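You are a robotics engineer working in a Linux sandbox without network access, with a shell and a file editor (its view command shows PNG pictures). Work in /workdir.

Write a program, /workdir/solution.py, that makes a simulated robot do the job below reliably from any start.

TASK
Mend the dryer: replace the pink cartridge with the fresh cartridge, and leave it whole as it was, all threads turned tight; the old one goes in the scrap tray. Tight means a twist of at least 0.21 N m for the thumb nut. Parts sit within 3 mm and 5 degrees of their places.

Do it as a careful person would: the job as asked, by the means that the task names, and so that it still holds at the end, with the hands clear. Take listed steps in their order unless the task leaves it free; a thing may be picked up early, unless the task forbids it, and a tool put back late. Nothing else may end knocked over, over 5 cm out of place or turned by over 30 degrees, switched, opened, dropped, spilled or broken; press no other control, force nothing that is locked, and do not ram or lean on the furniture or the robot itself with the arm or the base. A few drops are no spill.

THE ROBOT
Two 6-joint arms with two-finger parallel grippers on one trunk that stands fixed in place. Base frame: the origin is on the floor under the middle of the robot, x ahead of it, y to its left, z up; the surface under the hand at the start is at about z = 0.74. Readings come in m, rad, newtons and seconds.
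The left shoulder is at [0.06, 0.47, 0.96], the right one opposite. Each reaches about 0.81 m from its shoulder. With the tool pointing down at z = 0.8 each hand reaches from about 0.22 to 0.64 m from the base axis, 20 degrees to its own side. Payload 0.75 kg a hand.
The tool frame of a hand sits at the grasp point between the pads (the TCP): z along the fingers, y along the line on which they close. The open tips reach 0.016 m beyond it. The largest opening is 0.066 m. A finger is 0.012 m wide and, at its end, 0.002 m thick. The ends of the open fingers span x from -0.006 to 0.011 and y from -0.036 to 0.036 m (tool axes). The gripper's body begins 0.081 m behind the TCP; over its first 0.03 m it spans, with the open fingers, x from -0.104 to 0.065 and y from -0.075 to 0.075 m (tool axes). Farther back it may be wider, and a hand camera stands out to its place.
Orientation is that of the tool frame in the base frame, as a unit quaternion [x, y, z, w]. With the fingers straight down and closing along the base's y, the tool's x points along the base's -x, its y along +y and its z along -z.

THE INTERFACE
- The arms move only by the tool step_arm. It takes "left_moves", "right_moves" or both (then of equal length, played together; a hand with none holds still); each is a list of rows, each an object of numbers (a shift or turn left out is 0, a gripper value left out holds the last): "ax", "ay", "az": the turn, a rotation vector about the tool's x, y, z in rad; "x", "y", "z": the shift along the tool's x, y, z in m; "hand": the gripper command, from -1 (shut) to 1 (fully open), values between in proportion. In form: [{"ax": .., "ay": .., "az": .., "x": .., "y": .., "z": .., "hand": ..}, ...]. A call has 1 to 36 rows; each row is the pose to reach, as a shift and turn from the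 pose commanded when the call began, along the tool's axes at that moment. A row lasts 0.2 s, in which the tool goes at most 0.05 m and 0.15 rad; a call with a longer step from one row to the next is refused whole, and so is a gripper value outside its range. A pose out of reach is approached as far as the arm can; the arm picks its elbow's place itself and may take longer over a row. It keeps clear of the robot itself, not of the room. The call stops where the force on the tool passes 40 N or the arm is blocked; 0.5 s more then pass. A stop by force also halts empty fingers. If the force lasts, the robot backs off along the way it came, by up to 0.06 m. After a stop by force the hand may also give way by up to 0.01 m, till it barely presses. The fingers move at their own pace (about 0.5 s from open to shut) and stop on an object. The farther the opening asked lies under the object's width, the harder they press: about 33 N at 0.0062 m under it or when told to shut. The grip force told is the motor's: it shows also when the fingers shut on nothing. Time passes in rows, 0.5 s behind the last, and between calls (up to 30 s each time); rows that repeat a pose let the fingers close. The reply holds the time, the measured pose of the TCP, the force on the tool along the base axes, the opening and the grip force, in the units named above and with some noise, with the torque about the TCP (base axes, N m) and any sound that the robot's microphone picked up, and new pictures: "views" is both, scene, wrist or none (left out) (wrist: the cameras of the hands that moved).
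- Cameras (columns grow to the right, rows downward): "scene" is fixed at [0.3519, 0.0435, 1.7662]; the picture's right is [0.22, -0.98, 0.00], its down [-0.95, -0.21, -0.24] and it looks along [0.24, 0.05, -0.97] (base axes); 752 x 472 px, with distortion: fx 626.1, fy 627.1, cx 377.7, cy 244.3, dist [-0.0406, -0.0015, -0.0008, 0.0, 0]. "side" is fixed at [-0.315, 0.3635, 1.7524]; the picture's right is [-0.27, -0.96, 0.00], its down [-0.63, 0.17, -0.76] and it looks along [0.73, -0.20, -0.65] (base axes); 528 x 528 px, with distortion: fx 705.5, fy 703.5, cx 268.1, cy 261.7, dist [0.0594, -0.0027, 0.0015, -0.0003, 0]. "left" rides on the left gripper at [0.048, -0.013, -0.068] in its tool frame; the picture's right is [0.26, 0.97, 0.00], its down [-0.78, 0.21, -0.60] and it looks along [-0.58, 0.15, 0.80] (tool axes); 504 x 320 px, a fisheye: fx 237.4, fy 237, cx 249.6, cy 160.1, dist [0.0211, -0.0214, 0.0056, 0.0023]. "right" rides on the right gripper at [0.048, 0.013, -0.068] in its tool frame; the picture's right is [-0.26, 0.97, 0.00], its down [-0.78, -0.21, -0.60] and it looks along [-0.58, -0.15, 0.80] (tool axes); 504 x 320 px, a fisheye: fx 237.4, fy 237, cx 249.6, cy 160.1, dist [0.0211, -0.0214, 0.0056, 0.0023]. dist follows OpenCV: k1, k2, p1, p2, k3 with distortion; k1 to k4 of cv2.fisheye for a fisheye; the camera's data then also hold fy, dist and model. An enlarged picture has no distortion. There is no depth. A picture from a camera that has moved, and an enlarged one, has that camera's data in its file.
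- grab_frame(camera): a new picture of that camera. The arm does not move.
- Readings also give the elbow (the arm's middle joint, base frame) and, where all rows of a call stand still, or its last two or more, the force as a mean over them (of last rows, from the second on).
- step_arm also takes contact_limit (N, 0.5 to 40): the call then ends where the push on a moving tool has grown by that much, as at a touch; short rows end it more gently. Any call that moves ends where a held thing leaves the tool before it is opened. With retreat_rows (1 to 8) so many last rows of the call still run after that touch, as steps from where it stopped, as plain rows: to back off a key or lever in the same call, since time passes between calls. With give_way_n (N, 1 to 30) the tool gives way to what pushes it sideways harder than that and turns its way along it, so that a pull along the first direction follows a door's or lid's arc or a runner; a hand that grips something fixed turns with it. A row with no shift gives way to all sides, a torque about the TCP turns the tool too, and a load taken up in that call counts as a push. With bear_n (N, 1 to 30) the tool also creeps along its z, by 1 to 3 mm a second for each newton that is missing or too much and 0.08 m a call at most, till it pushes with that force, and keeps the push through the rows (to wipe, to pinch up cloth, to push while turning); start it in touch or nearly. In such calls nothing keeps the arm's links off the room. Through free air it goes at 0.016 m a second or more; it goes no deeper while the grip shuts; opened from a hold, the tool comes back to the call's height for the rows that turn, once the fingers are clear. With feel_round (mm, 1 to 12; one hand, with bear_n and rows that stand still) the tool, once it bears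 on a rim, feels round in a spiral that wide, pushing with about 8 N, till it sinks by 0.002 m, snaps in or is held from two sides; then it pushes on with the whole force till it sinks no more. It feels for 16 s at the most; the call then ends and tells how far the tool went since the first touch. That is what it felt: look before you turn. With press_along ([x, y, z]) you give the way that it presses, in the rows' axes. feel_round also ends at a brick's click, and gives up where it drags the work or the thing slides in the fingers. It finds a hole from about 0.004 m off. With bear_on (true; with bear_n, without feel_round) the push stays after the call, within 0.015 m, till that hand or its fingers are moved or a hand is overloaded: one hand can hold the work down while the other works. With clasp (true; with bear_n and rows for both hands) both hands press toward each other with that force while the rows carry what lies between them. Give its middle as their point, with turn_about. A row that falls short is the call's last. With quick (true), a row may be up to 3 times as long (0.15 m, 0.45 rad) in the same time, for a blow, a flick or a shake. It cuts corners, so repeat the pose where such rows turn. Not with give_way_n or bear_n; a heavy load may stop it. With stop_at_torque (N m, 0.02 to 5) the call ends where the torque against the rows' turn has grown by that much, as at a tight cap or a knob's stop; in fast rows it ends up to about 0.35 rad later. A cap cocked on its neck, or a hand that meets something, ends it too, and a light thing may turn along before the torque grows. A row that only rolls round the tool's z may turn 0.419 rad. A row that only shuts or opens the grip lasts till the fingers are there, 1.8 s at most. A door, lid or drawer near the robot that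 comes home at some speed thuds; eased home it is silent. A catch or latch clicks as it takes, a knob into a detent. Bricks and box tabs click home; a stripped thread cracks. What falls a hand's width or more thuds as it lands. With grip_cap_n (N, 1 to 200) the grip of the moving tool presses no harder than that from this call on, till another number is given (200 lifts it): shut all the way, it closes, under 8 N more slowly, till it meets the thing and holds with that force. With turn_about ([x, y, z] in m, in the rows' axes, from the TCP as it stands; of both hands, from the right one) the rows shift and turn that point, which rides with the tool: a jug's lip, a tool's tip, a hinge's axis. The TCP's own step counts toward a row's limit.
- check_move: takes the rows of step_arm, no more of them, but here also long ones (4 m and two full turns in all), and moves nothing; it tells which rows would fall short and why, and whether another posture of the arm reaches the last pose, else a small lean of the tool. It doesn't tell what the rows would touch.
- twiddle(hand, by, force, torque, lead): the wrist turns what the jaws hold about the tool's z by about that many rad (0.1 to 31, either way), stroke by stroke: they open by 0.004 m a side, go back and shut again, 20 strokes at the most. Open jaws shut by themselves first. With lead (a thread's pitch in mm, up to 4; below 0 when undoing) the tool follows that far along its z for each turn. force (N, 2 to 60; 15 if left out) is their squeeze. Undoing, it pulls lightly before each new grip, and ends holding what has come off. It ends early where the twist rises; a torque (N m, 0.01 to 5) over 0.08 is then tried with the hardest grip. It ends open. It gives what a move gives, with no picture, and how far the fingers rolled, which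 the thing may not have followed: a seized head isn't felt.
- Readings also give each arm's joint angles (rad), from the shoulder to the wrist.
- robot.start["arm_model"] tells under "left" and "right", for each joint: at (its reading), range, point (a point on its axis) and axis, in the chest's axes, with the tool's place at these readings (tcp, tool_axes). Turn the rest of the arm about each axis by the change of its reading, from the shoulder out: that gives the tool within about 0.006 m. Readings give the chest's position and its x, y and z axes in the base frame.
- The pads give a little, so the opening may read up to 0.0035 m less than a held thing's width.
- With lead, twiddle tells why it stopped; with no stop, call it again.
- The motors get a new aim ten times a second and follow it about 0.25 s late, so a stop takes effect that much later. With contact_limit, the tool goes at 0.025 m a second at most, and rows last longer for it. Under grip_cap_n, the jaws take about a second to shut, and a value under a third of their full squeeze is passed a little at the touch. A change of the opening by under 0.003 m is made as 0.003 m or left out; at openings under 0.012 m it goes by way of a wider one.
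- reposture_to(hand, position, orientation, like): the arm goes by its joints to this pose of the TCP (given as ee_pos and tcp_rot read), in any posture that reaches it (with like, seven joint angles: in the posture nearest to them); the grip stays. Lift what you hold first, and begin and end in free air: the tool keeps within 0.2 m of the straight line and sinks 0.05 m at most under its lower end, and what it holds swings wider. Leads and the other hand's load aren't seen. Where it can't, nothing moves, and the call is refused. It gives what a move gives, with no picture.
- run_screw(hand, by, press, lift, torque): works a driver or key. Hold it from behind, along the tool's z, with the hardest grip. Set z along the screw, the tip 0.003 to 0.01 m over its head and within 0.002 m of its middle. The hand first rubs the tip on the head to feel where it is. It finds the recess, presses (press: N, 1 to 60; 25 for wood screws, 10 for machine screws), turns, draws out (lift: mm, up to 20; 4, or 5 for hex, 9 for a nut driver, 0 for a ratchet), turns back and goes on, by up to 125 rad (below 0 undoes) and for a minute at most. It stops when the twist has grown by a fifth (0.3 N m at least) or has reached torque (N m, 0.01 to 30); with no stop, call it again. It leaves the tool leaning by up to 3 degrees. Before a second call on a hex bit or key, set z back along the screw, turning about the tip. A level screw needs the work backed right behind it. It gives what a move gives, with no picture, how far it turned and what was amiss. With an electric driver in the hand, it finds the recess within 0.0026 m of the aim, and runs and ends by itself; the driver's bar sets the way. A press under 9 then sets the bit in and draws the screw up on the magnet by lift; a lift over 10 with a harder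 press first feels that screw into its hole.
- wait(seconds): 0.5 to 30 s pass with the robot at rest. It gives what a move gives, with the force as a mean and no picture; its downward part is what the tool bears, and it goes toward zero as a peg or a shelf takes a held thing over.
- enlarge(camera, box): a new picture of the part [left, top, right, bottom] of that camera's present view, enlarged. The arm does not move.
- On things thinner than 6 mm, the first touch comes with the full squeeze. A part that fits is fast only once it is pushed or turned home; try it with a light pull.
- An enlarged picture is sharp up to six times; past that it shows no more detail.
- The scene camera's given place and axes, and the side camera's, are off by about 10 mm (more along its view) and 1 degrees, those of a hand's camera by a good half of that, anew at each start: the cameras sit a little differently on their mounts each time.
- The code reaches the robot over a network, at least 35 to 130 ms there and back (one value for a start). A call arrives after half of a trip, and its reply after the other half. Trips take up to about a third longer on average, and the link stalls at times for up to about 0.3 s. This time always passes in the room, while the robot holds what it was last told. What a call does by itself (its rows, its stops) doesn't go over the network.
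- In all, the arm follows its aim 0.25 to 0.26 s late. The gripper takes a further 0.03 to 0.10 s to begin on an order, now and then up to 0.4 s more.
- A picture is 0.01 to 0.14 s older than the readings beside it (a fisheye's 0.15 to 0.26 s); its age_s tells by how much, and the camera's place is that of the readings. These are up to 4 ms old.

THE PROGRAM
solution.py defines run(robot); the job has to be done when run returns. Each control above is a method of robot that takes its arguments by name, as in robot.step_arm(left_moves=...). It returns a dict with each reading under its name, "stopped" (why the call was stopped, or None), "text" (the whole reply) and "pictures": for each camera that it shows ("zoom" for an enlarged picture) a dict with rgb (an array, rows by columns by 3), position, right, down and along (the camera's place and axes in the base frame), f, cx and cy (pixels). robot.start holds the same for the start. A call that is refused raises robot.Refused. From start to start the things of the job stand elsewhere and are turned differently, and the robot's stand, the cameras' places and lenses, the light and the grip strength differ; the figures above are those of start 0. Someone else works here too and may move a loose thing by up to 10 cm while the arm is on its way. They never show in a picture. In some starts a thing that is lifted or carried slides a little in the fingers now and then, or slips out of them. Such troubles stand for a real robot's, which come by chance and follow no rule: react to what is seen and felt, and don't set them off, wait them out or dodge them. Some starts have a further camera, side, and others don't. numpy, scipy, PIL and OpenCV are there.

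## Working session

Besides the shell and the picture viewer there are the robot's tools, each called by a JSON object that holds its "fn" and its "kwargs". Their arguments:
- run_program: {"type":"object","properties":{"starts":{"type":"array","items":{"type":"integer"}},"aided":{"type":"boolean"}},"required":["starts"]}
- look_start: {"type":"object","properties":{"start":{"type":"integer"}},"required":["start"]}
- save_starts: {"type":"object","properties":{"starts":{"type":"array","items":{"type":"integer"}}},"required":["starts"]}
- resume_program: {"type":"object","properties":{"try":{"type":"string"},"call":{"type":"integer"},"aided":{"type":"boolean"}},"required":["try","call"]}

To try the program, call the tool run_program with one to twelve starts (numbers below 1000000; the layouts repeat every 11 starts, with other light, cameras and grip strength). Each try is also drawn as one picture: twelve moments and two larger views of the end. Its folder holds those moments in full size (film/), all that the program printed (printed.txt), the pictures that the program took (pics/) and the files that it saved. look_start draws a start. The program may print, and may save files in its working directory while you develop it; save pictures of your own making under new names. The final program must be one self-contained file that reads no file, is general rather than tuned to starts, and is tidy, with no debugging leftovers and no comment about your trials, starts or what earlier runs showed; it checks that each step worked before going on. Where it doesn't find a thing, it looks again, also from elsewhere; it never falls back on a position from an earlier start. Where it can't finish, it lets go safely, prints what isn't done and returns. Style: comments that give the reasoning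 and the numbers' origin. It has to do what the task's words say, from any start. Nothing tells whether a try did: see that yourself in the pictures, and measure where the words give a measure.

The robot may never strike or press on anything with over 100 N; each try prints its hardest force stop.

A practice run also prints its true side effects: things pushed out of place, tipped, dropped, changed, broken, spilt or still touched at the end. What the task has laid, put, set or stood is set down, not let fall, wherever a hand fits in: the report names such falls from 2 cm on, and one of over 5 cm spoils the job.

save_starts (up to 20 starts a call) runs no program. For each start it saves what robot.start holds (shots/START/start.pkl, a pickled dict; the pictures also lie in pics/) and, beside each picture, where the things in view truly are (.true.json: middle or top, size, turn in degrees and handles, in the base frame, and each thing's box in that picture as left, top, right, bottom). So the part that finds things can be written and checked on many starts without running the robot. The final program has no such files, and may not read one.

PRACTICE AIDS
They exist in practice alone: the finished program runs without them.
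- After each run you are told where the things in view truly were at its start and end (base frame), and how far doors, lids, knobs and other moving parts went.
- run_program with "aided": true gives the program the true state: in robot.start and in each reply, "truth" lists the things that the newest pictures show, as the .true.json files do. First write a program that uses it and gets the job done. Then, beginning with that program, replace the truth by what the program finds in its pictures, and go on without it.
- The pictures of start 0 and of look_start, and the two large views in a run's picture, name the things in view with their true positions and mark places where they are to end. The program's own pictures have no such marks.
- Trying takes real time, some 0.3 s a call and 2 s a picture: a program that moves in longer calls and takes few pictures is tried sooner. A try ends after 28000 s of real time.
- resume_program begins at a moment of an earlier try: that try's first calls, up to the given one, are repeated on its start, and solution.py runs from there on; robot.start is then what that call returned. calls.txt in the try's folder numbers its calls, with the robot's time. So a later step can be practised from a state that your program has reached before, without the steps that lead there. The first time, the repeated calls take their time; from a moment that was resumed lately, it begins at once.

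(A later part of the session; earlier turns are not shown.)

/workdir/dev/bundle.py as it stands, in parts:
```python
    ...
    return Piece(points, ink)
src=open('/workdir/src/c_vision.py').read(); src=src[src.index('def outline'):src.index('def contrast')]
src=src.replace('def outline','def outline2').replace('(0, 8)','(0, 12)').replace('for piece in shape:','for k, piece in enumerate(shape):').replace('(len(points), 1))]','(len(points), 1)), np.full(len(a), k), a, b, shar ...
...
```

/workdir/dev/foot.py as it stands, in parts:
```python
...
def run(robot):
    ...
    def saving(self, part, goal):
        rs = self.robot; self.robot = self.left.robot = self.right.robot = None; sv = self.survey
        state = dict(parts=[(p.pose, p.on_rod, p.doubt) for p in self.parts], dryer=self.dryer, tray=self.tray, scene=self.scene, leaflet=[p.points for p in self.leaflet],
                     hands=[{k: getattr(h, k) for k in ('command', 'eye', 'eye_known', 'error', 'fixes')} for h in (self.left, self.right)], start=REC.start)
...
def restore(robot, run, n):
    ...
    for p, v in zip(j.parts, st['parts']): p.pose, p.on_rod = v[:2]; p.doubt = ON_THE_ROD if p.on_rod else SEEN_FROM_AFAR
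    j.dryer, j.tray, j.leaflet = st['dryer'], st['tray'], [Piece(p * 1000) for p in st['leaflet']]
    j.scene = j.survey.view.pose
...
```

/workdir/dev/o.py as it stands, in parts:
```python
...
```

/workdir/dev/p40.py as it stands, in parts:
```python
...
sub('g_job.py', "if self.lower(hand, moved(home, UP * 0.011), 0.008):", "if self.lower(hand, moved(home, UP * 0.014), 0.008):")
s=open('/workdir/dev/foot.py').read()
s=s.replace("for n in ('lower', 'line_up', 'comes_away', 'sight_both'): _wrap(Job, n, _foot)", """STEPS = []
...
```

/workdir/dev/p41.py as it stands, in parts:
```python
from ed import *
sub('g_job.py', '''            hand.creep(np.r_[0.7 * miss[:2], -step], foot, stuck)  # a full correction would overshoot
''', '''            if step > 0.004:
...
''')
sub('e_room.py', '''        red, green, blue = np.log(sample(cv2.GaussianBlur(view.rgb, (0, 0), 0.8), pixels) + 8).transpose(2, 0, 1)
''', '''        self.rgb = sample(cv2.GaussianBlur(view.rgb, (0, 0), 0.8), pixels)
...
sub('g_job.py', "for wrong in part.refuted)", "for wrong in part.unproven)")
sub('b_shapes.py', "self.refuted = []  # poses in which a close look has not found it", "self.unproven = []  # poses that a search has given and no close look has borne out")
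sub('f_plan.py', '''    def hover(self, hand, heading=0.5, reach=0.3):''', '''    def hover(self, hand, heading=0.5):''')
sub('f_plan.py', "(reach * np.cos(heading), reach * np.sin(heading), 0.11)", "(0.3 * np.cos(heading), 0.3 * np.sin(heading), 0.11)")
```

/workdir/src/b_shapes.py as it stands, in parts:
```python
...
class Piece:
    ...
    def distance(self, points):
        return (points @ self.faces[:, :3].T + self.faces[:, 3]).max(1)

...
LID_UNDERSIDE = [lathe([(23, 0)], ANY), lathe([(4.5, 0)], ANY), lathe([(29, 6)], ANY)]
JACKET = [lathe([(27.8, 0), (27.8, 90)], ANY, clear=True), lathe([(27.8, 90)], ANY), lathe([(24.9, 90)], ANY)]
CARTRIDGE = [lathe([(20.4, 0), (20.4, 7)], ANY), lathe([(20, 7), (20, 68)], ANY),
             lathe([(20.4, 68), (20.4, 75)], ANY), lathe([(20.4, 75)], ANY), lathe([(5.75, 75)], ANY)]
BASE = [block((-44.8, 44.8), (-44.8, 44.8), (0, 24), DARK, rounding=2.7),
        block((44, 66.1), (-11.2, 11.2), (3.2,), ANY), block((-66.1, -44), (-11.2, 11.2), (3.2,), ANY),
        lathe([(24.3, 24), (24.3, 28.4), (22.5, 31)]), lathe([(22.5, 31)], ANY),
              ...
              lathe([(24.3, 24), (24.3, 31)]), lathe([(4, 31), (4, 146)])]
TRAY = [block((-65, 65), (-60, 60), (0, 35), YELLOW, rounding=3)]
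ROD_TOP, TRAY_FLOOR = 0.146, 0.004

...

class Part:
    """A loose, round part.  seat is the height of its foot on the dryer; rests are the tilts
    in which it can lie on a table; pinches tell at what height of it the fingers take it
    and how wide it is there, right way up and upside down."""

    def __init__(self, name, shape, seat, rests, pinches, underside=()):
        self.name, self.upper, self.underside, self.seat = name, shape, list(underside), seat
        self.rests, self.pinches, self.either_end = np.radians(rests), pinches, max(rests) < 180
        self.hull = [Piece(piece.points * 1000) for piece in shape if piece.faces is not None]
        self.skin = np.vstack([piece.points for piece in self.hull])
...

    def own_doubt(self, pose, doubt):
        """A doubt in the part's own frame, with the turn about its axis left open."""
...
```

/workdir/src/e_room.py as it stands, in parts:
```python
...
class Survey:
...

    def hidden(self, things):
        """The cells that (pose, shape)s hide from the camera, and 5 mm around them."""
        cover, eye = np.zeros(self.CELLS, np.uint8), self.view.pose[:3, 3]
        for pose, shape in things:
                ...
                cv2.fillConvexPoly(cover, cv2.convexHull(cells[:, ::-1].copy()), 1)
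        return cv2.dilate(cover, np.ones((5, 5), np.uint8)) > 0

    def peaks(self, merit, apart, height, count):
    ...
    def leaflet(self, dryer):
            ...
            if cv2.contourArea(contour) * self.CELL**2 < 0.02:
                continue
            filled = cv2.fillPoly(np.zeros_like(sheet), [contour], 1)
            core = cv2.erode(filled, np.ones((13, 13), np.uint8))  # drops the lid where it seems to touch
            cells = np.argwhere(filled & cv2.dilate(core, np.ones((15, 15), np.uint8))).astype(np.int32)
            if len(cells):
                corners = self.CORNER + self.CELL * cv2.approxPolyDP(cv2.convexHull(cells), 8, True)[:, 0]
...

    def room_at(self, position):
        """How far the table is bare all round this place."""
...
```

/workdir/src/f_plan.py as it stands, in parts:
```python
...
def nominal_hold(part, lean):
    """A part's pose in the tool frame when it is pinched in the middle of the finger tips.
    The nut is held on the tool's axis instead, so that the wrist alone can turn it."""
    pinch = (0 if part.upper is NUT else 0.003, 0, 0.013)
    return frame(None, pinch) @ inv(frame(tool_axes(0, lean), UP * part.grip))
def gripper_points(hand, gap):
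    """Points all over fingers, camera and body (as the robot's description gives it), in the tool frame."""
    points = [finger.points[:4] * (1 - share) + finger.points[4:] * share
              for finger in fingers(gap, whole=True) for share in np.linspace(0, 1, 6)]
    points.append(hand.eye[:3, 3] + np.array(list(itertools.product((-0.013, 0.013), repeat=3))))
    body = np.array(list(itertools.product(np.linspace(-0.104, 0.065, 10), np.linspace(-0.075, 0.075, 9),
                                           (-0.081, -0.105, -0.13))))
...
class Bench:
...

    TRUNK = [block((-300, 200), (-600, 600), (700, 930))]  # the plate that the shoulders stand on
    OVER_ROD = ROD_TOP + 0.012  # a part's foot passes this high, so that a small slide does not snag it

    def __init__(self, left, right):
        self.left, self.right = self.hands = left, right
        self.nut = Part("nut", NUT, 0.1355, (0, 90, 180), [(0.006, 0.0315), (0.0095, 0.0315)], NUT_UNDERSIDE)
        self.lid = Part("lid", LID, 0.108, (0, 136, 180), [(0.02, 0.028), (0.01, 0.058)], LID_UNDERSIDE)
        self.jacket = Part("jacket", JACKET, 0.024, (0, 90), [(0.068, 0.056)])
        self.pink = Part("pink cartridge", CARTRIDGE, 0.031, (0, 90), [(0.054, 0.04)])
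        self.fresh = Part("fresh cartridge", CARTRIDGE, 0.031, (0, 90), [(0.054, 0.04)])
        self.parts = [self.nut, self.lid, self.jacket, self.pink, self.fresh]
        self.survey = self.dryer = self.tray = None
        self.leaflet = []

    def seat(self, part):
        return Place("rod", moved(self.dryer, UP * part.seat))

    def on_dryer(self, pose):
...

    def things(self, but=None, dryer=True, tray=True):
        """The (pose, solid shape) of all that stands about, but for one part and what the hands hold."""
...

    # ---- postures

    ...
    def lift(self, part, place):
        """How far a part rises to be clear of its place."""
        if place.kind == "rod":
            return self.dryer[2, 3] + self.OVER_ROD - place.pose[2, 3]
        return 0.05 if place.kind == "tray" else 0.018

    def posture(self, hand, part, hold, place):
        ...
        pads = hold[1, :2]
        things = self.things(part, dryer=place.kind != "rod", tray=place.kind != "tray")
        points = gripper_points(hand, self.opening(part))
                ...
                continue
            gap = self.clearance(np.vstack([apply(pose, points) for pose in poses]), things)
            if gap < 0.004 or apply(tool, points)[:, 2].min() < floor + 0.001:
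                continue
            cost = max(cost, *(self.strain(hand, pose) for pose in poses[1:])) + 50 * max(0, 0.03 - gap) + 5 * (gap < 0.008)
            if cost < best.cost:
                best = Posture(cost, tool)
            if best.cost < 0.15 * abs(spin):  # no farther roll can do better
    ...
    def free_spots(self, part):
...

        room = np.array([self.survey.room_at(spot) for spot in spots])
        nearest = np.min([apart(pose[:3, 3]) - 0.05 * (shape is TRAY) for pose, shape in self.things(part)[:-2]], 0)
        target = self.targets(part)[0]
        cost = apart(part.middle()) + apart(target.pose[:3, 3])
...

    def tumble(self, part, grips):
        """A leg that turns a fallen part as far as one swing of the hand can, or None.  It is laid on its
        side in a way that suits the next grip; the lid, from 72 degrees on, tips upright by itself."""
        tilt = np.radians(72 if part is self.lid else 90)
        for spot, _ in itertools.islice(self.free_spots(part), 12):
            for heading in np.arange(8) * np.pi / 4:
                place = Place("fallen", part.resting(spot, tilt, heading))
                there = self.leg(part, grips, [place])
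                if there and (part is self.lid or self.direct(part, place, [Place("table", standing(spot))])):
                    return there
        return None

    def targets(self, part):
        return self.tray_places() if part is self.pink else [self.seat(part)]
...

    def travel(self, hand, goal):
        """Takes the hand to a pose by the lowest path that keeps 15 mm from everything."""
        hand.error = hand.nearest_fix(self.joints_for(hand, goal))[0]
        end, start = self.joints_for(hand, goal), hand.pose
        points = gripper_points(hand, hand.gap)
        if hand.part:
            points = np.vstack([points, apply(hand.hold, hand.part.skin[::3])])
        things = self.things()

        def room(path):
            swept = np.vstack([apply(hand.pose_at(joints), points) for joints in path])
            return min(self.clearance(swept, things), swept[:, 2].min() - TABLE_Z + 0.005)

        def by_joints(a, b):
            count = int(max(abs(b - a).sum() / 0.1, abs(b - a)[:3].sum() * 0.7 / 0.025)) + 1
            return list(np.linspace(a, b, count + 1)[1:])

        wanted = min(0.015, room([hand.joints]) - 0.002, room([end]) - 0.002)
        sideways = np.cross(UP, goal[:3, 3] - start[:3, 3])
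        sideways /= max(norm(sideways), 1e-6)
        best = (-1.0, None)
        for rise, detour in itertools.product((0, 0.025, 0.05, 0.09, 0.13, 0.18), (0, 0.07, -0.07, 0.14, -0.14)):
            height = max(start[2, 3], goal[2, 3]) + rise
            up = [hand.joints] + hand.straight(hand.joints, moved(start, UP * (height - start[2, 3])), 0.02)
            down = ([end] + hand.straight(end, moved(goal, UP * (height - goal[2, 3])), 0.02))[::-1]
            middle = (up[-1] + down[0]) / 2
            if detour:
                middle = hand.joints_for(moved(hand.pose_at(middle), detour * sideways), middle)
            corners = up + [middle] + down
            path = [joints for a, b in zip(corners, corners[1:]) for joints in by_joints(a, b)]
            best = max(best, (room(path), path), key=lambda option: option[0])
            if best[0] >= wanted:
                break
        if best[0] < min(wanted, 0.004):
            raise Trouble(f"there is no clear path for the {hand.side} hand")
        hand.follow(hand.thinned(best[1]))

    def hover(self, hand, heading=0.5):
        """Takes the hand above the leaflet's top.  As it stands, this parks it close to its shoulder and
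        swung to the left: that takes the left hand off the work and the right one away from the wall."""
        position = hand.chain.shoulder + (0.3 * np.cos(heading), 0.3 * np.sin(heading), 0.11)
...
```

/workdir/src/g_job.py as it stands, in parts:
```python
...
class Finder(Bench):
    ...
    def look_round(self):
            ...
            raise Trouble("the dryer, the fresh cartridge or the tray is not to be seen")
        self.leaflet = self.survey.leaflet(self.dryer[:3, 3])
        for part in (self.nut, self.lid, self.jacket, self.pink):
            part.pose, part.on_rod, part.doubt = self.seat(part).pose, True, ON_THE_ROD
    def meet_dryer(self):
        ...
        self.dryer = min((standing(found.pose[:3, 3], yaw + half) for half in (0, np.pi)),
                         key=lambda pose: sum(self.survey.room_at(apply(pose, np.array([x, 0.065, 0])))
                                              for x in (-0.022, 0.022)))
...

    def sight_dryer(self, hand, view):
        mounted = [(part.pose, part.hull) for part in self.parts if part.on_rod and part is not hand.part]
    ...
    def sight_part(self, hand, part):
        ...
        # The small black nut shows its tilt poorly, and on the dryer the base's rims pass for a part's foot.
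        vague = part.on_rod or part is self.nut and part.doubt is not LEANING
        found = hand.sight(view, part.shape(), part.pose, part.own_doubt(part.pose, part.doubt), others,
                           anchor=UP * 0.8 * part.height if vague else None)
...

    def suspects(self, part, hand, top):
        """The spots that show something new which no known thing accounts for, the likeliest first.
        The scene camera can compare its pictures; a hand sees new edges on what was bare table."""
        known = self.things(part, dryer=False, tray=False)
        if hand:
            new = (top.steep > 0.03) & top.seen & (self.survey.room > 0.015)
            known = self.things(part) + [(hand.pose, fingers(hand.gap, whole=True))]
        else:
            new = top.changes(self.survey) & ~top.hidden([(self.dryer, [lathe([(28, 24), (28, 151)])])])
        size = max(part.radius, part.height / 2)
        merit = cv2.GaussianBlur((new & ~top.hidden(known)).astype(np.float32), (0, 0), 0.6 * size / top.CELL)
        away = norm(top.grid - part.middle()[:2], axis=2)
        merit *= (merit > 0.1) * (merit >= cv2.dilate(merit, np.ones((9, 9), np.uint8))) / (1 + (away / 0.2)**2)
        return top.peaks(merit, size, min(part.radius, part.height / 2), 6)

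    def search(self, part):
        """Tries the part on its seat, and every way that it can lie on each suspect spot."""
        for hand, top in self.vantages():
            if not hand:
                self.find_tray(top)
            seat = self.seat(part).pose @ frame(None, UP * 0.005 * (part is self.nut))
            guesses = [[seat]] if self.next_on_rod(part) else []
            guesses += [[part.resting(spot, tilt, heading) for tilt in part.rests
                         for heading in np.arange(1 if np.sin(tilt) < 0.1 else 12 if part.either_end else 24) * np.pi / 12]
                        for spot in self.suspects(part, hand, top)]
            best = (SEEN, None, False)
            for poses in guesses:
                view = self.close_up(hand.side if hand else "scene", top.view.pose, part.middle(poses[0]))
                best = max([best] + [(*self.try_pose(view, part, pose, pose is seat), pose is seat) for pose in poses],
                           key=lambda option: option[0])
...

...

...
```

```bash
cd /workdir && python3 dev/o.py 026_start1 455 640 v | grep -v "spot\|get_clear\|TRUE" | cut -c1-130 | head -40; ls runs/026_start1/dbg | awk '$1>"455"' | tr '\n' ' '; cat dev/m.py dev/t12.py
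```

```text
[455] search fallen [367. 528. 768.] tilt 90 (12s)
[456] plan -> Leg(3.02 left lean -35 table[360. 520. 740.]) (4s)
[456 t677] pick jacket left lean -35
[460] fit jacket 0.09 [-16.5 2.2 9.4 4.4]
[460] fit jacket 0.35 [38.3 9.1 -11. 7.5]
[460] sight_part jacket [-175.1 261.9 27.8] tilt 89.4 err [-16.5 -8.9 -3.2 3.7 0.9 -5.]
[462] STOP stopped in row 3 (left hand): the force on the tool passed its limit at 52 N (the readings are from after the stop); th
Trying again: the left arm was stopped: stopped in row 3 (left hand): the force on the tool passed its limit at 52 N (the readings
[463 t709] search jacket
[473] search tray [479. 68. 768.] tilt 90 (12s)
[474] plan -> Leg(11.14 right lean -122 fallen[495. -160. 767.8])
[474 t716] pick jacket right lean -122
[478] fit jacket 0.18 [-10.3 10.4 3.9 7.]
[478] fit jacket 0.21 [-14.7 2.4 21.7 5.6]
Trying again: the jacket is not where it was
[479 t744] search jacket
[489] search fallen [367. 527. 768.] tilt 90 (12s)
[490] plan -> Leg(3.14 left lean -35 table[360. 520. 740.]) (6s)
[490 t753] pick jacket left lean -35
[495] fit jacket 0.39 [9.1 4.9 -5.9 2.]
[495] sight_part jacket [-179.4 259.5 28.] tilt 89.8 err [-18.4 -11.7 -4.1 3.5 1. -5.8]
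[497] STOP stopped in row 2 (left hand): the force on the tool passed its limit at 48 N (the readings are from after the stop); th
Trying again: the left arm was stopped: stopped in row 2 (left hand): the force on the tool passed its limit at 48 N (the readings
[498 t786] search jacket
[508] search tray [479. 72. 768.] tilt 90 (12s)
[509] plan -> Leg(4.42 left lean 90 fallen[348.2 428.2 767.8]) (5s)
[509 t793] pick jacket left lean 90
[514] fit jacket 0.30 [15.2 -1.9 3. 4.2]
[514] sight_part jacket [-124.2 -139.7 27.6] tilt 89.5 err [-0.9 -4.4 -4.6 6.2 -0.8 -1.5]
[519] fit jacket 0.26 [-0.5 -4. 2.2 2.9]
[519] fit jacket 0.24 [2.4 -9.4 3.9 5.3]
Trying again: the jacket is not where it was
[520 t832] search jacket
[526] search tray [479. 80. 768.] tilt 90 (5s)
[527] plan -> Leg(8.72 left lean 90 fallen[348.2 428.2 767.8]) (4s)
[527 t840] pick jacket left lean 90
[531] fit jacket 0.25 [7.2 -2.2 0.1 3.1]
[531] fit jacket 0.28 [7.6 -2.7 -0.6 6.2]
[531] sight_part jacket [-127.1 -140.5 27.8] tilt 89.7 err [3.1 -3.3 -8.8 6.3 4.7 -1.7]
[539] fit jacket 0.07 [1. -7.8 -4.8 3.]
455.jpg 460.jpg 467.jpg 468.jpg 469.jpg 470.jpg 471.jpg 472.jpg 473.jpg 478.jpg 483.jpg 484.jpg 485.jpg 486.jpg 487.jpg 488.jpg 489.jpg 495.jpg 502.jpg 503.jpg 504.jpg 505.jpg 506.jpg 507.jpg 508.jpg 514.jpg 519.jpg 524.jpg 525.jpg 526.jpg 531.jpg 539.jpg 544.jpg 545.jpg 546.jpg 547.jpg 552.jpg 557.jpg 558.jpg 559.jpg 560.jpg 567.jpg 574.jpg 575.jpg 576.jpg 577.jpg 578.jpg 579.jpg 580.jpg 585.jpg 590.jpg 591.jpg 592.jpg 593.jpg 598.jpg 603.jpg 604.jpg 605.jpg 606.jpg 611.jpg 616.jpg 617.jpg 618.jpg 619.jpg 626.jpg from tools import *
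import sys
ims=[cv2.imread('/workdir/runs/%s/dbg/%03d.jpg'%(sys.argv[1],int(n)))[...,::-1] for n in sys.argv[2:]]
tile(ims,min(3,len(ims)) if len(ims)!=4 else 2)
from lib import *
class Fake:
    def __init__(s,i): s.start=pickle.load(open(f'../shots/{i}/start.pkl','rb')); s.i=i
    def enlarge(s,**k):
        p=loadpic(f'../shots/{s.i}/pics/000_scene.png'); K=np.array([[p['f'],0,p['cx']],[0,p['fy'],p['cy']],[0,0,1]]); K2=K.copy(); K2[1,1]=p['f']
        p['rgb']=cv2.undistort(p['rgb'],K,p['dist'],None,K2); return dict(pictures=dict(zoom=p))
def job(i):
    j=Job(Fake(i)); j.hover=lambda *a:None; j.look_round()
    if j.dryer[0,1]<0: j.dryer=j.dryer@standing(np.zeros(3),np.pi)
    return j
def go(j,part,goal):
    s=''; t=time.time()
    for k in range(5):
        if j.place_of(part).kind==goal: break
        try: leg=j.plan(part,goal)
        except Trouble as e: s+=' FAIL'; break
        part.pose=leg.place.pose; part.on_rod=leg.place.kind=='rod'; s+=' %s%.0f c%.1f %s %s;'%(leg.grip.hand.side[0],np.degrees(leg.grip.lean),leg.cost,leg.place.kind,part.pose[:2,3].round(2))
        if leg.place.kind=='fallen' and part is j.lid: part.pose=part.resting(np.r_[part.middle()[:2],TABLE_Z])
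    return s+' %.0fs'%(time.time()-t)
if __name__=='__main__':
  for i in map(int,sys.argv[1:]):
    j=job(i); print(i,'dryer',j.dryer[:2,3].round(3),'fresh',j.fresh.pose[:2,3].round(3),'tray',j.tray[:2,3].round(3))
    for part,goal in ((j.nut,'table'),(j.lid,'table'),(j.jacket,'table'),(j.pink,'tray'),(j.fresh,'rod'),(j.jacket,'rod'),(j.lid,'rod'),(j.nut,'rod')):
        print('   ',part.name[:6],go(j,part,goal),flush=True)
```

```bash
cd /workdir/dev && python3 - <<'EOF'
from tools import *
ims=[cv2.imread('/workdir/runs/%s/dbg/%03d.jpg'%a)[...,::-1] for a in (('026_start1',455),('026_start1',473),('026_start1',460),('026_start1',514),('026_start9',156),('026_start9',160))]
ims=[cv2.resize(i[:, (i.shape[1]-i.shape[0])//2:][:, :i.shape[0]],(360,360),interpolation=cv2.INTER_AREA) for i in ims]
tile(ims,3)
EOF
```

```text
(no output)
```

View /workdir/pics/m.png

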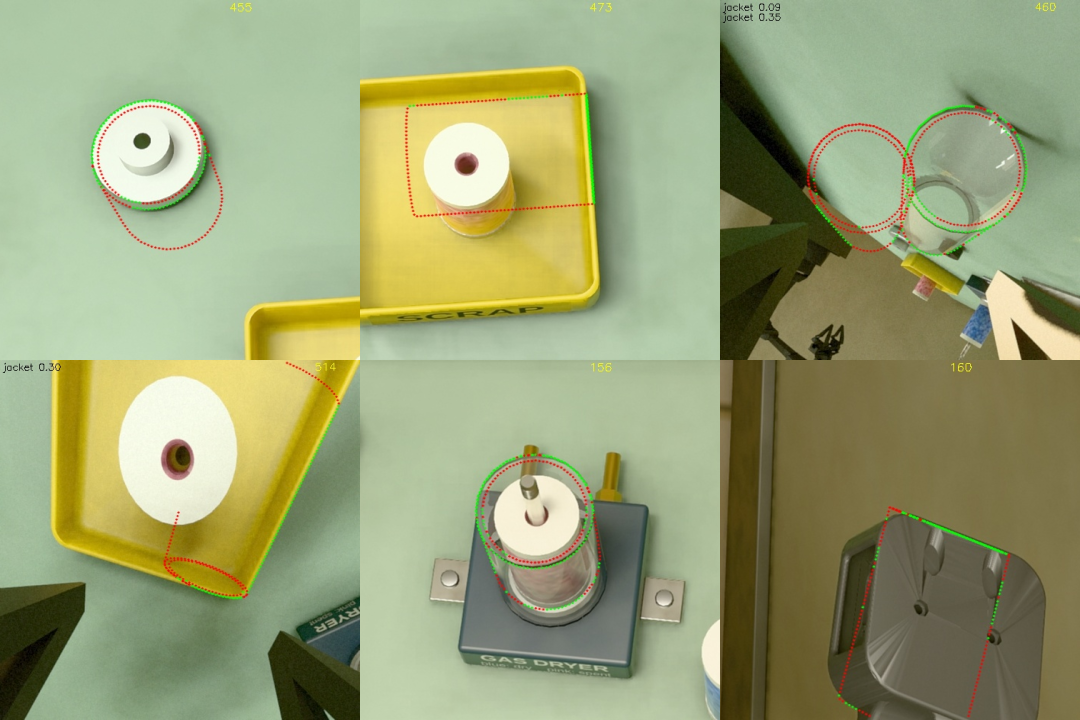

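```bash
cd /workdir/dev && cat > p42.py <<'EOF'
from ed import *
# shapes
sub('b_shapes.py', "        return (points @ self.faces[:, :3].T + self.faces[:, 3]).max(1)", "        return (points @ self.faces[:, :3].T + self.faces[:, 3]).max(-1)")
sub('b_shapes.py', '''lathe([(24.9, 90)], ANY)]
''', '''lathe([(24.9, 90)], ANY)]
JACKET_UNDERSIDE = [lathe([(27.8, 0)], ANY), lathe([(24.9, 0)], ANY)]
''')
sub('b_shapes.py', '''lathe([(5.75, 75)], ANY)]
''', '''lathe([(5.75, 75)], ANY)]
CARTRIDGE_UNDERSIDE = [lathe([(20.4, 0)], ANY), lathe([(5.75, 0)], ANY)]
''')
sub('b_shapes.py', '''ROD_TOP, TRAY_FLOOR''', '''TRAY_HULL = [wall for side in (1, -1) for wall in (block((61 * side, 65 * side), (-60, 60), (0, 35)),
                                                   block((-65, 65), (56 * side, 60 * side), (0, 35)))]
ROD_TOP, TRAY_FLOOR''')
between('b_shapes.py', "class Part:", "        self.hull = ", '''class Part:
    """A loose, round part.  seat is the height of its foot on the dryer; pinches tell at what height
    of it the fingers take it and how wide it is there, upright and fallen.  rests are the tilts in which
    it can lie on a table, stages those in which it may be let go on its way back to upright."""

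    def __init__(self, name, shape, underside, seat, pinches, rests=(0, 90), stages=(90,)):
        self.name, self.upper, self.underside, self.seat, self.pinches = name, shape, underside, seat, pinches
        self.rests, self.stages, self.either_end = np.radians(rests), np.radians(stages), max(rests) < 180
''')
sub('c_vision.py', '''            continue
        pixels = view.project(corners)
''', '''            continue
        if piece.faces is None and abs(corners[0] @ pose[:3, 2]) < 0.2 * norm(corners[0]):
            continue  # seen edge on, a face only repeats the solid's outline
        pixels = view.project(corners)
''')
# survey
sub('e_room.py', '''    def hidden(self, things):
        """The cells that (pose, shape)s hide from the camera, and 5 mm around them."""
''', '''    def disc(self, radius):
        return cv2.getStructuringElement(cv2.MORPH_ELLIPSE, (2 * round(radius / self.CELL) + 1,) * 2)

    def hidden(self, things, margin=0.005):
        """The cells that (pose, shape)s hide from the camera."""
''')
sub('e_room.py', '''        return cv2.dilate(cover, np.ones((5, 5), np.uint8)) > 0
''', '''        return cv2.dilate(cover, self.disc(margin)) > 0

    def foreign(self, things):
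        """The cells within 10 mm of what is neither bare table nor one of the things; thin lines don't count."""
        rest = (~self.bare & ~self.hidden(things, 0.01)).astype(np.uint8)
        return cv2.dilate(cv2.erode(rest, self.disc(0.005)), self.disc(0.015)) > 0

    def table_top(self):
        """The cells inside the table's outline."""
        corners = cv2.convexHull(cv2.findNonZero(self.bare.astype(np.uint8)))
        return cv2.fillConvexPoly(np.zeros(self.CELLS, np.uint8), corners, 1) > 0

    def walls(self, square):
        """Walls along the table's far edges, which run along the axes of this pose."""
        ways = [axis * np.sign(axis[0]) for axis in square[:3, :2].T]
        return [Piece([1000 * (((self.grid[self.bare] @ way[:2]).max() + depth) * way + along * np.cross(UP, way) + height * UP)
                       for depth in (0, 0.3) for along in (-1, 1) for height in (0.7, 1.4)]) for way in ways]
''')
between('e_room.py', "    def room_at(self", None, '''    def at(self, values, positions):
        """What a map of the cells holds at these places; beyond its border, nothing."""
        cells = np.round((positions[..., :2] - self.CORNER) / self.CELL).astype(int)
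        inside = ((cells >= 0) & (cells < self.CELLS)).all(-1)
        return values[cells[..., 0] * inside, cells[..., 1] * inside] * inside


''')
# planning
sub('f_plan.py', '''    The nut is held on the tool's axis instead, so that the wrist alone can turn it."""
    pinch = (0 if part.upper is NUT else 0.003, 0, 0.013)''', '''    The upright nut is held on the tool's axis instead, so that the wrist alone can turn it."""
    pinch = (0 if part.upper is NUT and lean == 0 else 0.003, 0, 0.013)''')
sub('f_plan.py', '''    points = [finger.points[:4] * (1 - share) + finger.points[4:] * share
              for finger in fingers(gap, whole=True) for share in np.linspace(0, 1, 6)]
''', '''    points = [finger.points[:4] * (1 - share) + finger.points[4:] * share
              for finger in fingers(gap, whole=True) for share in (0, 0.1, 0.25, 0.45, 0.7, 1)]
    points += [corners.mean(0, keepdims=True) for corners in points]
''')
between('f_plan.py', "    TRUNK = [", "    def seat(self", '''    OVER_ROD = ROD_TOP + 0.012  # a part's foot passes this high, so that a small slide does not snag it

    def __init__(self, left, right):
        self.left, self.right = self.hands = left, right
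        # Nut and lid tip upright by themselves from 68 and 80 degrees on, where their middles pass their rims.
        self.nut = Part("nut", NUT, NUT_UNDERSIDE, 0.1355, [(0.006, 0.0315), (0.008, 0.0315)], (0, 90, 180), (45, 95))
        self.lid = Part("lid", LID, LID_UNDERSIDE, 0.108, [(0.02, 0.028), (0.01, 0.058)], (0, 136, 180), (72, 136))
        self.jacket = Part("jacket", JACKET, JACKET_UNDERSIDE, 0.024, [(0.068, 0.056)])
        self.pink = Part("pink cartridge", CARTRIDGE, CARTRIDGE_UNDERSIDE, 0.031, [(0.054, 0.04)])
        self.fresh = Part("fresh cartridge", CARTRIDGE, CARTRIDGE_UNDERSIDE, 0.031, [(0.054, 0.04)])
        self.parts = [self.nut, self.lid, self.jacket, self.pink, self.fresh]
        self.survey = self.dryer = self.tray = None
        self.fixtures = [block((-300, 200), (-600, 600), (700, 930))]  # the trunk; leaflet and walls follow
        self.foreign = self.clutter = np.zeros(Survey.CELLS, bool)     # unknown things, and those on the table

''')
between('f_plan.py', "    def things(self", "    # ---- postures", '''    def loose(self, but=None):
        """The parts that stand about, but for one and for what the hands hold."""
        return [part for part in self.parts if part.pose is not None and not part.lost
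                and part not in (but, self.left.part, self.right.part)]

    def things(self, but=None, dryer=True):
        """The (pose, solid shape) of all that is known to stand about."""
        found = [(part.pose, part.hull) for part in self.loose(but) if dryer or not part.on_rod]
        found += [(self.dryer, DRYER_HULL)] * dryer + [(self.tray, TRAY_HULL), (np.eye(4), self.fixtures)]
        return [thing for thing in found if thing[0] is not None]

    @staticmethod
    def clearance(points, things):
        """The least distance from the things of a set of points, or of each of several sets."""
        return np.min([piece.distance(apply(inv(pose), points)).min(-1) for pose, shape in things for piece in shape], 0)

    def headroom(self, points):
        """Likewise, the least height over the table.  Clutter counts as 85 mm high; goggles have 74."""
        floor = TABLE_Z + 0.085 * Survey.at(self.clutter, points)
        return (points[..., 2] - floor).min(-1)

''')
sub('e_room.py', '''    def at(self, values, positions):''', '''    @classmethod
    def at(cls, values, positions):''')
sub('e_room.py', '''(positions[..., :2] - self.CORNER) / self.CELL).astype(int)
        inside = ((cells >= 0) & (cells < self.CELLS)).all(-1)''', '''(positions[..., :2] - cls.CORNER) / cls.CELL).astype(int)
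        inside = ((cells >= 0) & (cells < cls.CELLS)).all(-1)''')
sub('f_plan.py', '''        """How far a part rises to be clear of its place."""''', '''        """How far a part rises to be clear of its place.  In a new posture the height is up to 20 mm unsure."""''')
sub('f_plan.py', '''return 0.05 if place.kind == "tray" else 0.018''', '''return 0.055 if place.kind == "tray" else 0.028''')
sub('f_plan.py', '''things = self.things(part, dryer=place.kind != "rod", tray=place.kind != "tray")''', '''things = self.things(part, dryer=place.kind != "rod")''')
sub('f_plan.py', '''            gap = self.clearance(np.vstack([apply(pose, points) for pose in poses]), things)
''', '''            swept = np.vstack([apply(pose, points) for pose in poses])
            gap = self.clearance(swept, things)
''')
sub('f_plan.py', '''            cost = max(cost, *(self.strain(hand, pose) for pose in poses[1:])) + 50 * max(0, 0.03 - gap) + 5 * (gap < 0.008)
''', '''            cost = max(cost, *(self.strain(hand, pose) for pose in poses[1:]))
            cost += 50 * max(0, 0.03 - gap) + 5 * (gap < 0.008) + 12 * (self.headroom(swept) < -0.005)
''')
sub('f_plan.py', '''        room = np.array([self.survey.room_at(spot) for spot in spots])
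        nearest = np.min([apart(pose[:3, 3]) - 0.05 * (shape is TRAY) for pose, shape in self.things(part)[:-2]], 0)
''', '''        room = Survey.at(self.survey.room, spots)
        nearest = np.min([apart(other.middle()) for other in self.loose(part)]
                         + [apart(self.dryer[:3, 3]), apart(self.tray[:3, 3]) - 0.05], 0)
''')
between('f_plan.py', "    def tumble(self", "    def targets(self", '''    def tumble(self, part, grips):
        """A leg that turns a fallen part as far as one swing of the hand can, or None.  The part
        then tips upright by itself, or lies so that the next swing will right it."""
        spots = [spot for spot, _ in itertools.islice(self.free_spots(part), 12)]
        for tilt, spot, heading in itertools.product(part.stages, spots, np.arange(8) * np.pi / 4):
            place = Place("fallen", part.resting(spot, tilt, heading))
            there = self.leg(part, grips, [place])
            onward = Place("table", part.resting(spot, 0 if part.either_end else part.stages[0], heading))
            if there and (tilt < 1.5 or self.direct(part, place, [onward])):
                return there
        return None

''')
between('f_plan.py', "    def travel(self", "    def hover(self", '''    def travel(self, hand, goal):
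        """Takes the hand to a pose by the lowest path that keeps 30 mm from everything, or less where
        its ends have less.  It also keeps the elbow bent, since a straight one reads friction as a blow."""
        hand.error = hand.nearest_fix(self.joints_for(hand, goal))[0]
        end, start = self.joints_for(hand, goal), hand.pose
        points = gripper_points(hand, hand.gap)
        if hand.part:
            points = np.vstack([points, apply(hand.hold, hand.part.skin[::3])])
        things = self.things()

        def spare(path):
            poses = np.array([hand.pose_at(joints) for joints in path])
            swept = np.array([apply(pose, points) for pose in poses])
            room = np.minimum(self.clearance(swept, things), self.headroom(swept) + 0.008)
            wanted = np.min([room[k] - 0.002 + 0.2 * norm(poses[:, :3, 3] - poses[k, :3, 3], axis=1) for k in (0, -1)], 0)
            if room.min() < min(0.004, wanted.min()):
                return -np.inf
            bend = path[:, 2].min() - min(0.62, path[0, 2], path[-1, 2]) + 0.03
            return min((room - wanted.clip(max=0.03)).min(), 0.1 * bend)

        def by_joints(a, b):
            count = int(max(abs(b - a).sum() / 0.1, abs(b - a)[:3].sum() * 0.7 / 0.025)) + 1
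            return list(np.linspace(a, b, count + 1)[1:])

        sideways = np.cross(UP, goal[:3, 3] - start[:3, 3])
        sideways /= max(norm(sideways), 1e-6)
        best = (-np.inf, None)
        for rise, detour in itertools.product((0, 0.025, 0.05, 0.09, 0.13, 0.18), (0, 0.07, -0.07, 0.14, -0.14)):
            height = max(start[2, 3], goal[2, 3]) + rise
            up = [hand.joints] + hand.straight(hand.joints, moved(start, UP * (height - start[2, 3])), 0.02)
            down = ([end] + hand.straight(end, moved(goal, UP * (height - goal[2, 3])), 0.02))[::-1]
            middle = (up[-1] + down[0]) / 2
            if detour:
                middle = hand.joints_for(moved(hand.pose_at(middle), detour * sideways), middle)
            corners = up + [middle] + down
            path = [joints for a, b in zip(corners, corners[1:]) for joints in by_joints(a, b)]
            best = max(best, (spare(np.array([hand.joints] + path)), path), key=lambda option: option[0])
            if best[0] >= 0:
                break
        if best[1] is None:
            raise Trouble(f"there is no clear path for the {hand.side} hand")
        hand.follow(hand.thinned(best[1]))

''')
# finding
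sub('g_job.py', '''        self.leaflet = self.survey.leaflet(self.dryer[:3, 3])
        for part in (self.nut,''', '''        self.fixtures[1:] = self.survey.leaflet(self.dryer[:3, 3])
        for part in (self.nut,''')
between('g_job.py', "                         key=lambda pose: sum(self.survey.room_at", "    def sight_dryer(", '''                         key=lambda pose: Survey.at(self.survey.room, apply(pose, NOZZLE_TIPS)).sum())
        for part in self.parts:
            part.pose = self.seat(part).pose if part.on_rod else moved(part.pose, offset)

    def map_room(self):
        """Notes what else stands about.  A second picture shows what the parked left arm hid in the first."""
        self.fixtures[1:] = self.survey.leaflet(self.dryer[:3, 3]) + self.survey.walls(self.dryer)
        known = self.things()[:-1] + [(self.tray, TRAY)]
        self.foreign = self.survey.foreign(known)
        second = Survey(self.overview())
        self.clutter = self.foreign & second.foreign(known) & (self.survey.table_top() | second.table_top())

''')
sub('b_shapes.py', "TRAY = [", "NOZZLE_TIPS = np.array([(-0.022, 0.065, 0), (0.022, 0.065, 0)])\nTRAY = [")
sub('g_job.py', "        self.meet_dryer()\n", "        self.meet_dryer()\n        self.map_room()\n")
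sub('g_job.py', '''        vague = part.on_rod or part is self.nut and part.doubt is not LEANING
''', '''        vague = part.on_rod or part is self.nut and part.doubt is not LEANING and abs(part.pose[2, 2]) > 0.9
''')
between('g_job.py', "    def suspects(self", "    def next_on_rod(", '''    def suspects(self, part, hand, top):
        """The spots that show something new which no known thing accounts for, the likeliest first, and all
        cells that may show the part.  The scene camera compares its pictures; a hand looks for edges."""
        known = [(other.pose, other.hull) for other in self.loose(part)]
        if hand:
            known += [(self.dryer, DRYER_HULL), (self.tray, TRAY_HULL), (hand.pose, fingers(hand.gap, whole=True))]
            cells = top.seen & ~self.foreign & ~top.hidden(known, 0.01)
        else:
            known.append((self.dryer, [lathe([(28, 24), (28, 151)])]))  # what stood on the dryer at the start
            cells = top.changes(self.survey) & ~self.foreign & ~top.hidden(known)
        size = max(part.radius, part.height / 2)
        new = cells & (top.steep > 0.03) if hand else cells
        merit = cv2.GaussianBlur(new.astype(np.float32), (0, 0), 0.6 * size / top.CELL)
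        away = norm(top.grid - part.middle()[:2], axis=2)
        merit *= (merit > 0.1) * (merit >= cv2.dilate(merit, top.disc(0.01))) / (1 + (away / 0.2)**2)
        return top.peaks(merit, size, min(part.radius, part.height / 2), 6), cells

    def search(self, part):
        """Tries every way that the part can lie on each suspect spot.  If none will do, it has likely
        slid back down the rod, where it shows poorly from afar."""
        seat = self.seat(part).pose @ frame(None, UP * 0.005 * (part is self.nut))
        for hand, top in self.vantages():
            if not hand:
                self.find_tray(top)
            spots, cells = self.suspects(part, hand, top)
            best, found = SEEN - 0.05, None
            if self.next_on_rod(part) and not part.misses(seat):
                best, found = SEEN, seat
            for spot in spots:
                view = self.close_up(hand.side if hand else "scene", top.view.pose, spot + UP * part.radius)
                for tilt in part.rests:
                    for heading in np.arange(1 if np.sin(tilt) < 0.1 else 12 if part.either_end else 24) * np.pi / 12:
                        score, pose = self.try_pose(view, part, part.resting(spot, tilt, heading))
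                        score *= min(1, cells[top.hidden([(pose, part.hull)], 0)].mean() / 0.5) if score > best else 1
                        if score > best:
                            best, found = score, pose
                if best > 0.4:
                    break
            if found is not None:
                part.on_rod, part.lost = found is seat, False
                part.pose, part.doubt = (seat, ON_THE_ROD) if part.on_rod else self.borne(part, found, top.view.pose)
                part.unproven.append(part.pose)
                return
        raise Trouble(f"the {part.name} is nowhere to be seen")

''')
between('g_job.py', "    def try_pose(self", "        if part.upper is CARTRIDGE:", '''    def try_pose(self, view, part, pose):
        """How well a part fits the picture near a pose, and where."""
        to_camera, doubt = inv(view.pose), part.own_doubt(pose, spread(0.02, 0.02, 0.012, 0.03, 0.03, 0.15))
        blockers = [(to_camera @ where, shape) for where, shape in self.things(part)[:-1]]
        reach = int(view.f * 0.02 / norm((to_camera @ pose)[:3, 3]))
        fit = match(view, part.shape(pose), to_camera @ pose, doubt, blockers, tries=0, reach=reach)
        pose = view.pose @ fit.pose
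        score = fit.score - 0.1 * part.misses(pose)
''')
sub('b_shapes.py', '''    def own_doubt(self''', '''    def misses(self, pose):
        """How often a search has given this pose in vain."""
        return sum(norm(self.middle(pose) - self.middle(wrong)) < 0.015 and
                   (abs if self.either_end else float)(pose[:3, 2] @ wrong[:3, 2]) > 0.9 for wrong in self.unproven)

    def own_doubt(self''')
sub('g_job.py', "middle, things = part.middle(pose), self.things(part, tray=False)", "middle, things = part.middle(pose), self.things(part)")
sub('g_job.py', '''        if not self.lower(hand, moved(tool, UP * 0.012), 0.006):
            raise Trouble(f"something is in the way of the {part.name}")
        if self.lower(hand, moved(tool, -UP * 0.02), 0.0025):
            raise Trouble(f"nothing bears the {part.name}")
''', '''        if self.lower(hand, moved(tool, UP * 0.014), 0.006) and self.lower(hand, moved(tool, -UP * 0.025), 0.003):
            raise Trouble(f"nothing bears the {part.name}")
        if hand.pose[2, 3] > tool[2, 3] + 0.024:
            self.survey.room[norm(self.survey.grid - place.pose[:2, 3], axis=2) < 0.08] = 0
            raise Trouble(f"something is in the way of the {part.name}")
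''')
f='/workdir/dev/foot.py'
sub(f, "def try_pose(self, view, part, pose, on_rod):\n    s, p = _try(self, view, part, pose, on_rod)", "def try_pose(self, view, part, pose):\n    s, p = _try(self, view, part, pose)")
sub(f, "leaflet=[p.points for p in self.leaflet],", "fixtures=[p.points for p in self.fixtures], foreign=np.packbits(self.foreign), clutter=np.packbits(self.clutter),")
sub(f, "    j.dryer, j.tray, j.leaflet = st['dryer'], st['tray'], [Piece(p * 1000) for p in st['leaflet']]", "    j.dryer, j.tray, j.fixtures = st['dryer'], st['tray'], [Piece(p * 1000) for p in st['fixtures']]\n    j.foreign, j.clutter = (np.unpackbits(st[k]).reshape(Survey.CELLS) > 0 for k in ('foreign', 'clutter'))")
sub('/workdir/dev/t12.py', "    return j\n", "    j.map_room()\n    return j\n")
EOF
python3 p42.py && ./mk.sh drop.py && cat > t42.py <<'EOF'
from lib import *
ims=[]
for run in sys.argv[1:]:
    r='/workdir/runs/'+run; st=pickle.load(open(sorted(glob.glob(r+'/state_*.pkl'),key=lambda f:int(f.split('_')[-1][:-4]))[0],'rb'))
    class R: start=st['start']
    j=Job(R); j.survey=Survey(View(pickle.load(open(r+'/survey.pkl','rb')))); j.dryer,j.tray=st['dryer'],st['tray']
    for p,v in zip(j.parts,st['parts']): p.pose,p.on_rod=v[:2]
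    Z=[f for e,f in zooms(r) if e['kw']['camera']=='scene']
    j.overview=lambda: View(loadpic(Z[1]),j.survey.view.pose)
    j.map_room(); im=j.survey.rgb.astype(np.uint8).copy()
    im[j.foreign]=im[j.foreign]*.6+(0,0,90); im[j.clutter]=im[j.clutter]*.6+(100,0,0)
    g=np.dstack([j.survey.grid,np.full(Survey.CELLS,.8)])
    for p in j.fixtures: im[abs(p.distance(g))<.002]=255
    ims.append(np.ascontiguousarray(im[::-1,::-1]))
tile(ims,3,w=420)
EOF
python3 t42.py 025_start3 025_start7 025_start9 025_start10 021_start0 021_start1 021_start2 021_start4 021_start5 && for i in 0 1 2 3 4 5 6 7 8 9 10; do python3 t12.py $i > /tmp/p$i.txt 2>&1 & done; wait; nproc; for i in 0 1 2 3 4 5 6 7 8 9 10; do tr -s ' \n' ' ' < /tmp/p$i.txt | sed 's/dryer.*tray \[[^]]*\] nut/nut/; s/rod \[[^]]*\]/rod/g; s/table //g'; echo; done
```

```text
2
0 nut l0 c1.6 [0.42 0.16]; 10s lid l5 c1.6 [0.5 0.34]; 25s jacket l10 c2.2 [0.38 0.28]; 29s pink c l5 c3.4 [0.42 0.02]; r25 c1.4 tray [ 0.61 -0.1 ]; 38s fresh l55 c5.0 [0.42 0.02]; l5 c0.2 rod; 17s jacket l10 c0.3 rod; 1s lid l5 c0.2 rod; 1s nut l0 c0.2 rod; 0s 
1 nut l0 c1.6 [0.4 0.28]; 11s lid l5 c2.6 [0.4 0.42]; 30s jacket l5 c3.8 [0.34 0.18]; 27s pink c l5 c0.3 tray [0.46 0.04]; 7s fresh l35 c6.0 [0.44 0.2 ]; l5 c0.5 rod; 37s jacket l5 c0.3 rod; 2s lid l5 c0.2 rod; 2s nut l0 c0.1 rod; 1s 
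2 nut l0 c1.8 [0.52 0.38]; 10s lid l5 c1.6 [0.42 0.2 ]; 28s jacket l10 c2.3 [0.4 0.34]; 29s pink c l10 c4.9 [ 0.4 -0.06]; r25 c1.5 tray [ 0.61 -0.12]; 86s fresh l35 c5.1 [0.52 0.12]; l10 c0.3 rod; 7s jacket l10 c0.3 rod; 1s lid l5 c0.2 rod; 1s nut l0 c0.3 rod; 0s 
3 nut l0 c1.5 [0.6 0.3]; 9s lid l0 c2.2 [0.56 0.18]; 23s jacket l0 c2.0 [0.36 0.46]; 14s pink c l0 c0.1 tray [0.34 0.05]; 2s fresh l0 c0.2 rod; 4s jacket l0 c0.0 rod; 1s lid l0 c0.0 rod; 2s nut l0 c0.0 rod; 1s 
4 nut l0 c1.5 [0.38 0.4 ]; 10s lid l0 c2.0 [0.44 0.52]; 11s jacket l0 c2.0 [0.36 0.26]; 10s pink c l0 c3.0 [0.38 0.12]; l25 c1.4 tray [ 0.52 -0.01]; 43s fresh l0 c0.2 rod; 3s jacket l0 c0.0 rod; 2s lid l0 c0.0 rod; 2s nut l0 c0.1 rod; 1s 
5 nut l0 c1.7 [0.42 0.16]; 12s lid l5 c2.8 [0.42 0.5 ]; 24s jacket l5 c4.2 [0.34 0.6 ]; 28s pink c l5 c3.9 [0.5 0.12]; l25 c1.0 tray [ 0.5 -0.02]; 28s fresh l35 c10.8 [0.5 0.12]; l5 c0.2 rod; 14s jacket l5 c0.2 rod; 3s lid l5 c0.1 rod; 3s nut l0 c0.0 rod; 1s 
6 nut l0 c1.2 [0.36 0.24]; 10s lid l0 c1.4 [0.36 0.38]; 14s jacket l0 c2.8 [0.44 0.18]; 33s pink c l10 c4.6 [ 0.38 -0.04]; r15 c1.0 tray [ 0.53 -0.05]; 40s fresh l15 c3.8 [0.52 0.12]; l0 c0.2 rod; 15s jacket l0 c0.0 rod; 1s lid l0 c0.0 rod; 1s nut l0 c0.0 rod; 0s 
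7 nut l0 c1.7 [0.36 0.26]; 10s lid l0 c2.7 [0.46 0.18]; 17s jacket l0 c3.0 [0.34 0.12]; 15s pink c l10 c1.5 tray [0.45 0. ]; 5s fresh l10 c0.4 rod; 5s jacket l0 c0.0 rod; 1s lid l0 c0.0 rod; 1s nut l0 c0.0 rod; 2s 
8 nut l0 c1.5 [0.38 0.36]; 12s lid l0 c2.3 [0.36 0.24]; 15s jacket l0 c2.3 [0.36 0.5 ]; 23s pink c l0 c0.2 tray [0.39 0.06]; 4s fresh l10 c0.8 rod; 1s jacket l0 c0.0 rod; 1s lid l0 c0.0 rod; 1s nut l0 c0.1 rod; 1s 
9 nut l0 c1.4 [0.42 0.4 ]; 8s lid l0 c1.8 [0.36 0.24]; 13s jacket l0 c2.3 [0.36 0.52]; 11s pink c l10 c2.1 tray [ 0.43 -0.03]; 3s fresh l0 c0.0 rod; 2s jacket l0 c0.0 rod; 3s lid l0 c0.1 rod; 3s nut l0 c0.1 rod; 2s 
Traceback (most recent call last): File "/workdir/dev/t12.py", line 23, in <module> j=job(i); print(i,'dryer',j.dryer[:2,3].round(3),'fresh',j.fresh.pose[:2,3].round(3),'tray',j.tray[:2,3].round(3)) File "/workdir/dev/t12.py", line 8, in job j=Job(Fake(i)); j.hover=lambda *a:None; j.look_round() ~~~~~~~~~~~~^^ File "/workdir/src/g_job.py", line 48, in look_round for _, top in self.vantages(): ~~~~~~~~~~~~~^^ File "/workdir/src/g_job.py", line 24, in vantages view = hand.look(0.6, 0.3) File "/workdir/src/d_arm.py", line 123, in look self.take_readings(self.robot.wait(seconds=0.5)) # the picture is up to 0.26 s old ^^^^^^^^^^^^^^^ AttributeError: 'Fake' object has no attribute 'wait' 
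```

```bash
cd /workdir && ls -la pics/m.png && python3 -m py_compile solution.py && grep -c "def map_room" solution.py
```

```text
-rw-r--r-- 1 agent agent 1096411 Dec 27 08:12 pics/m.png
1
```

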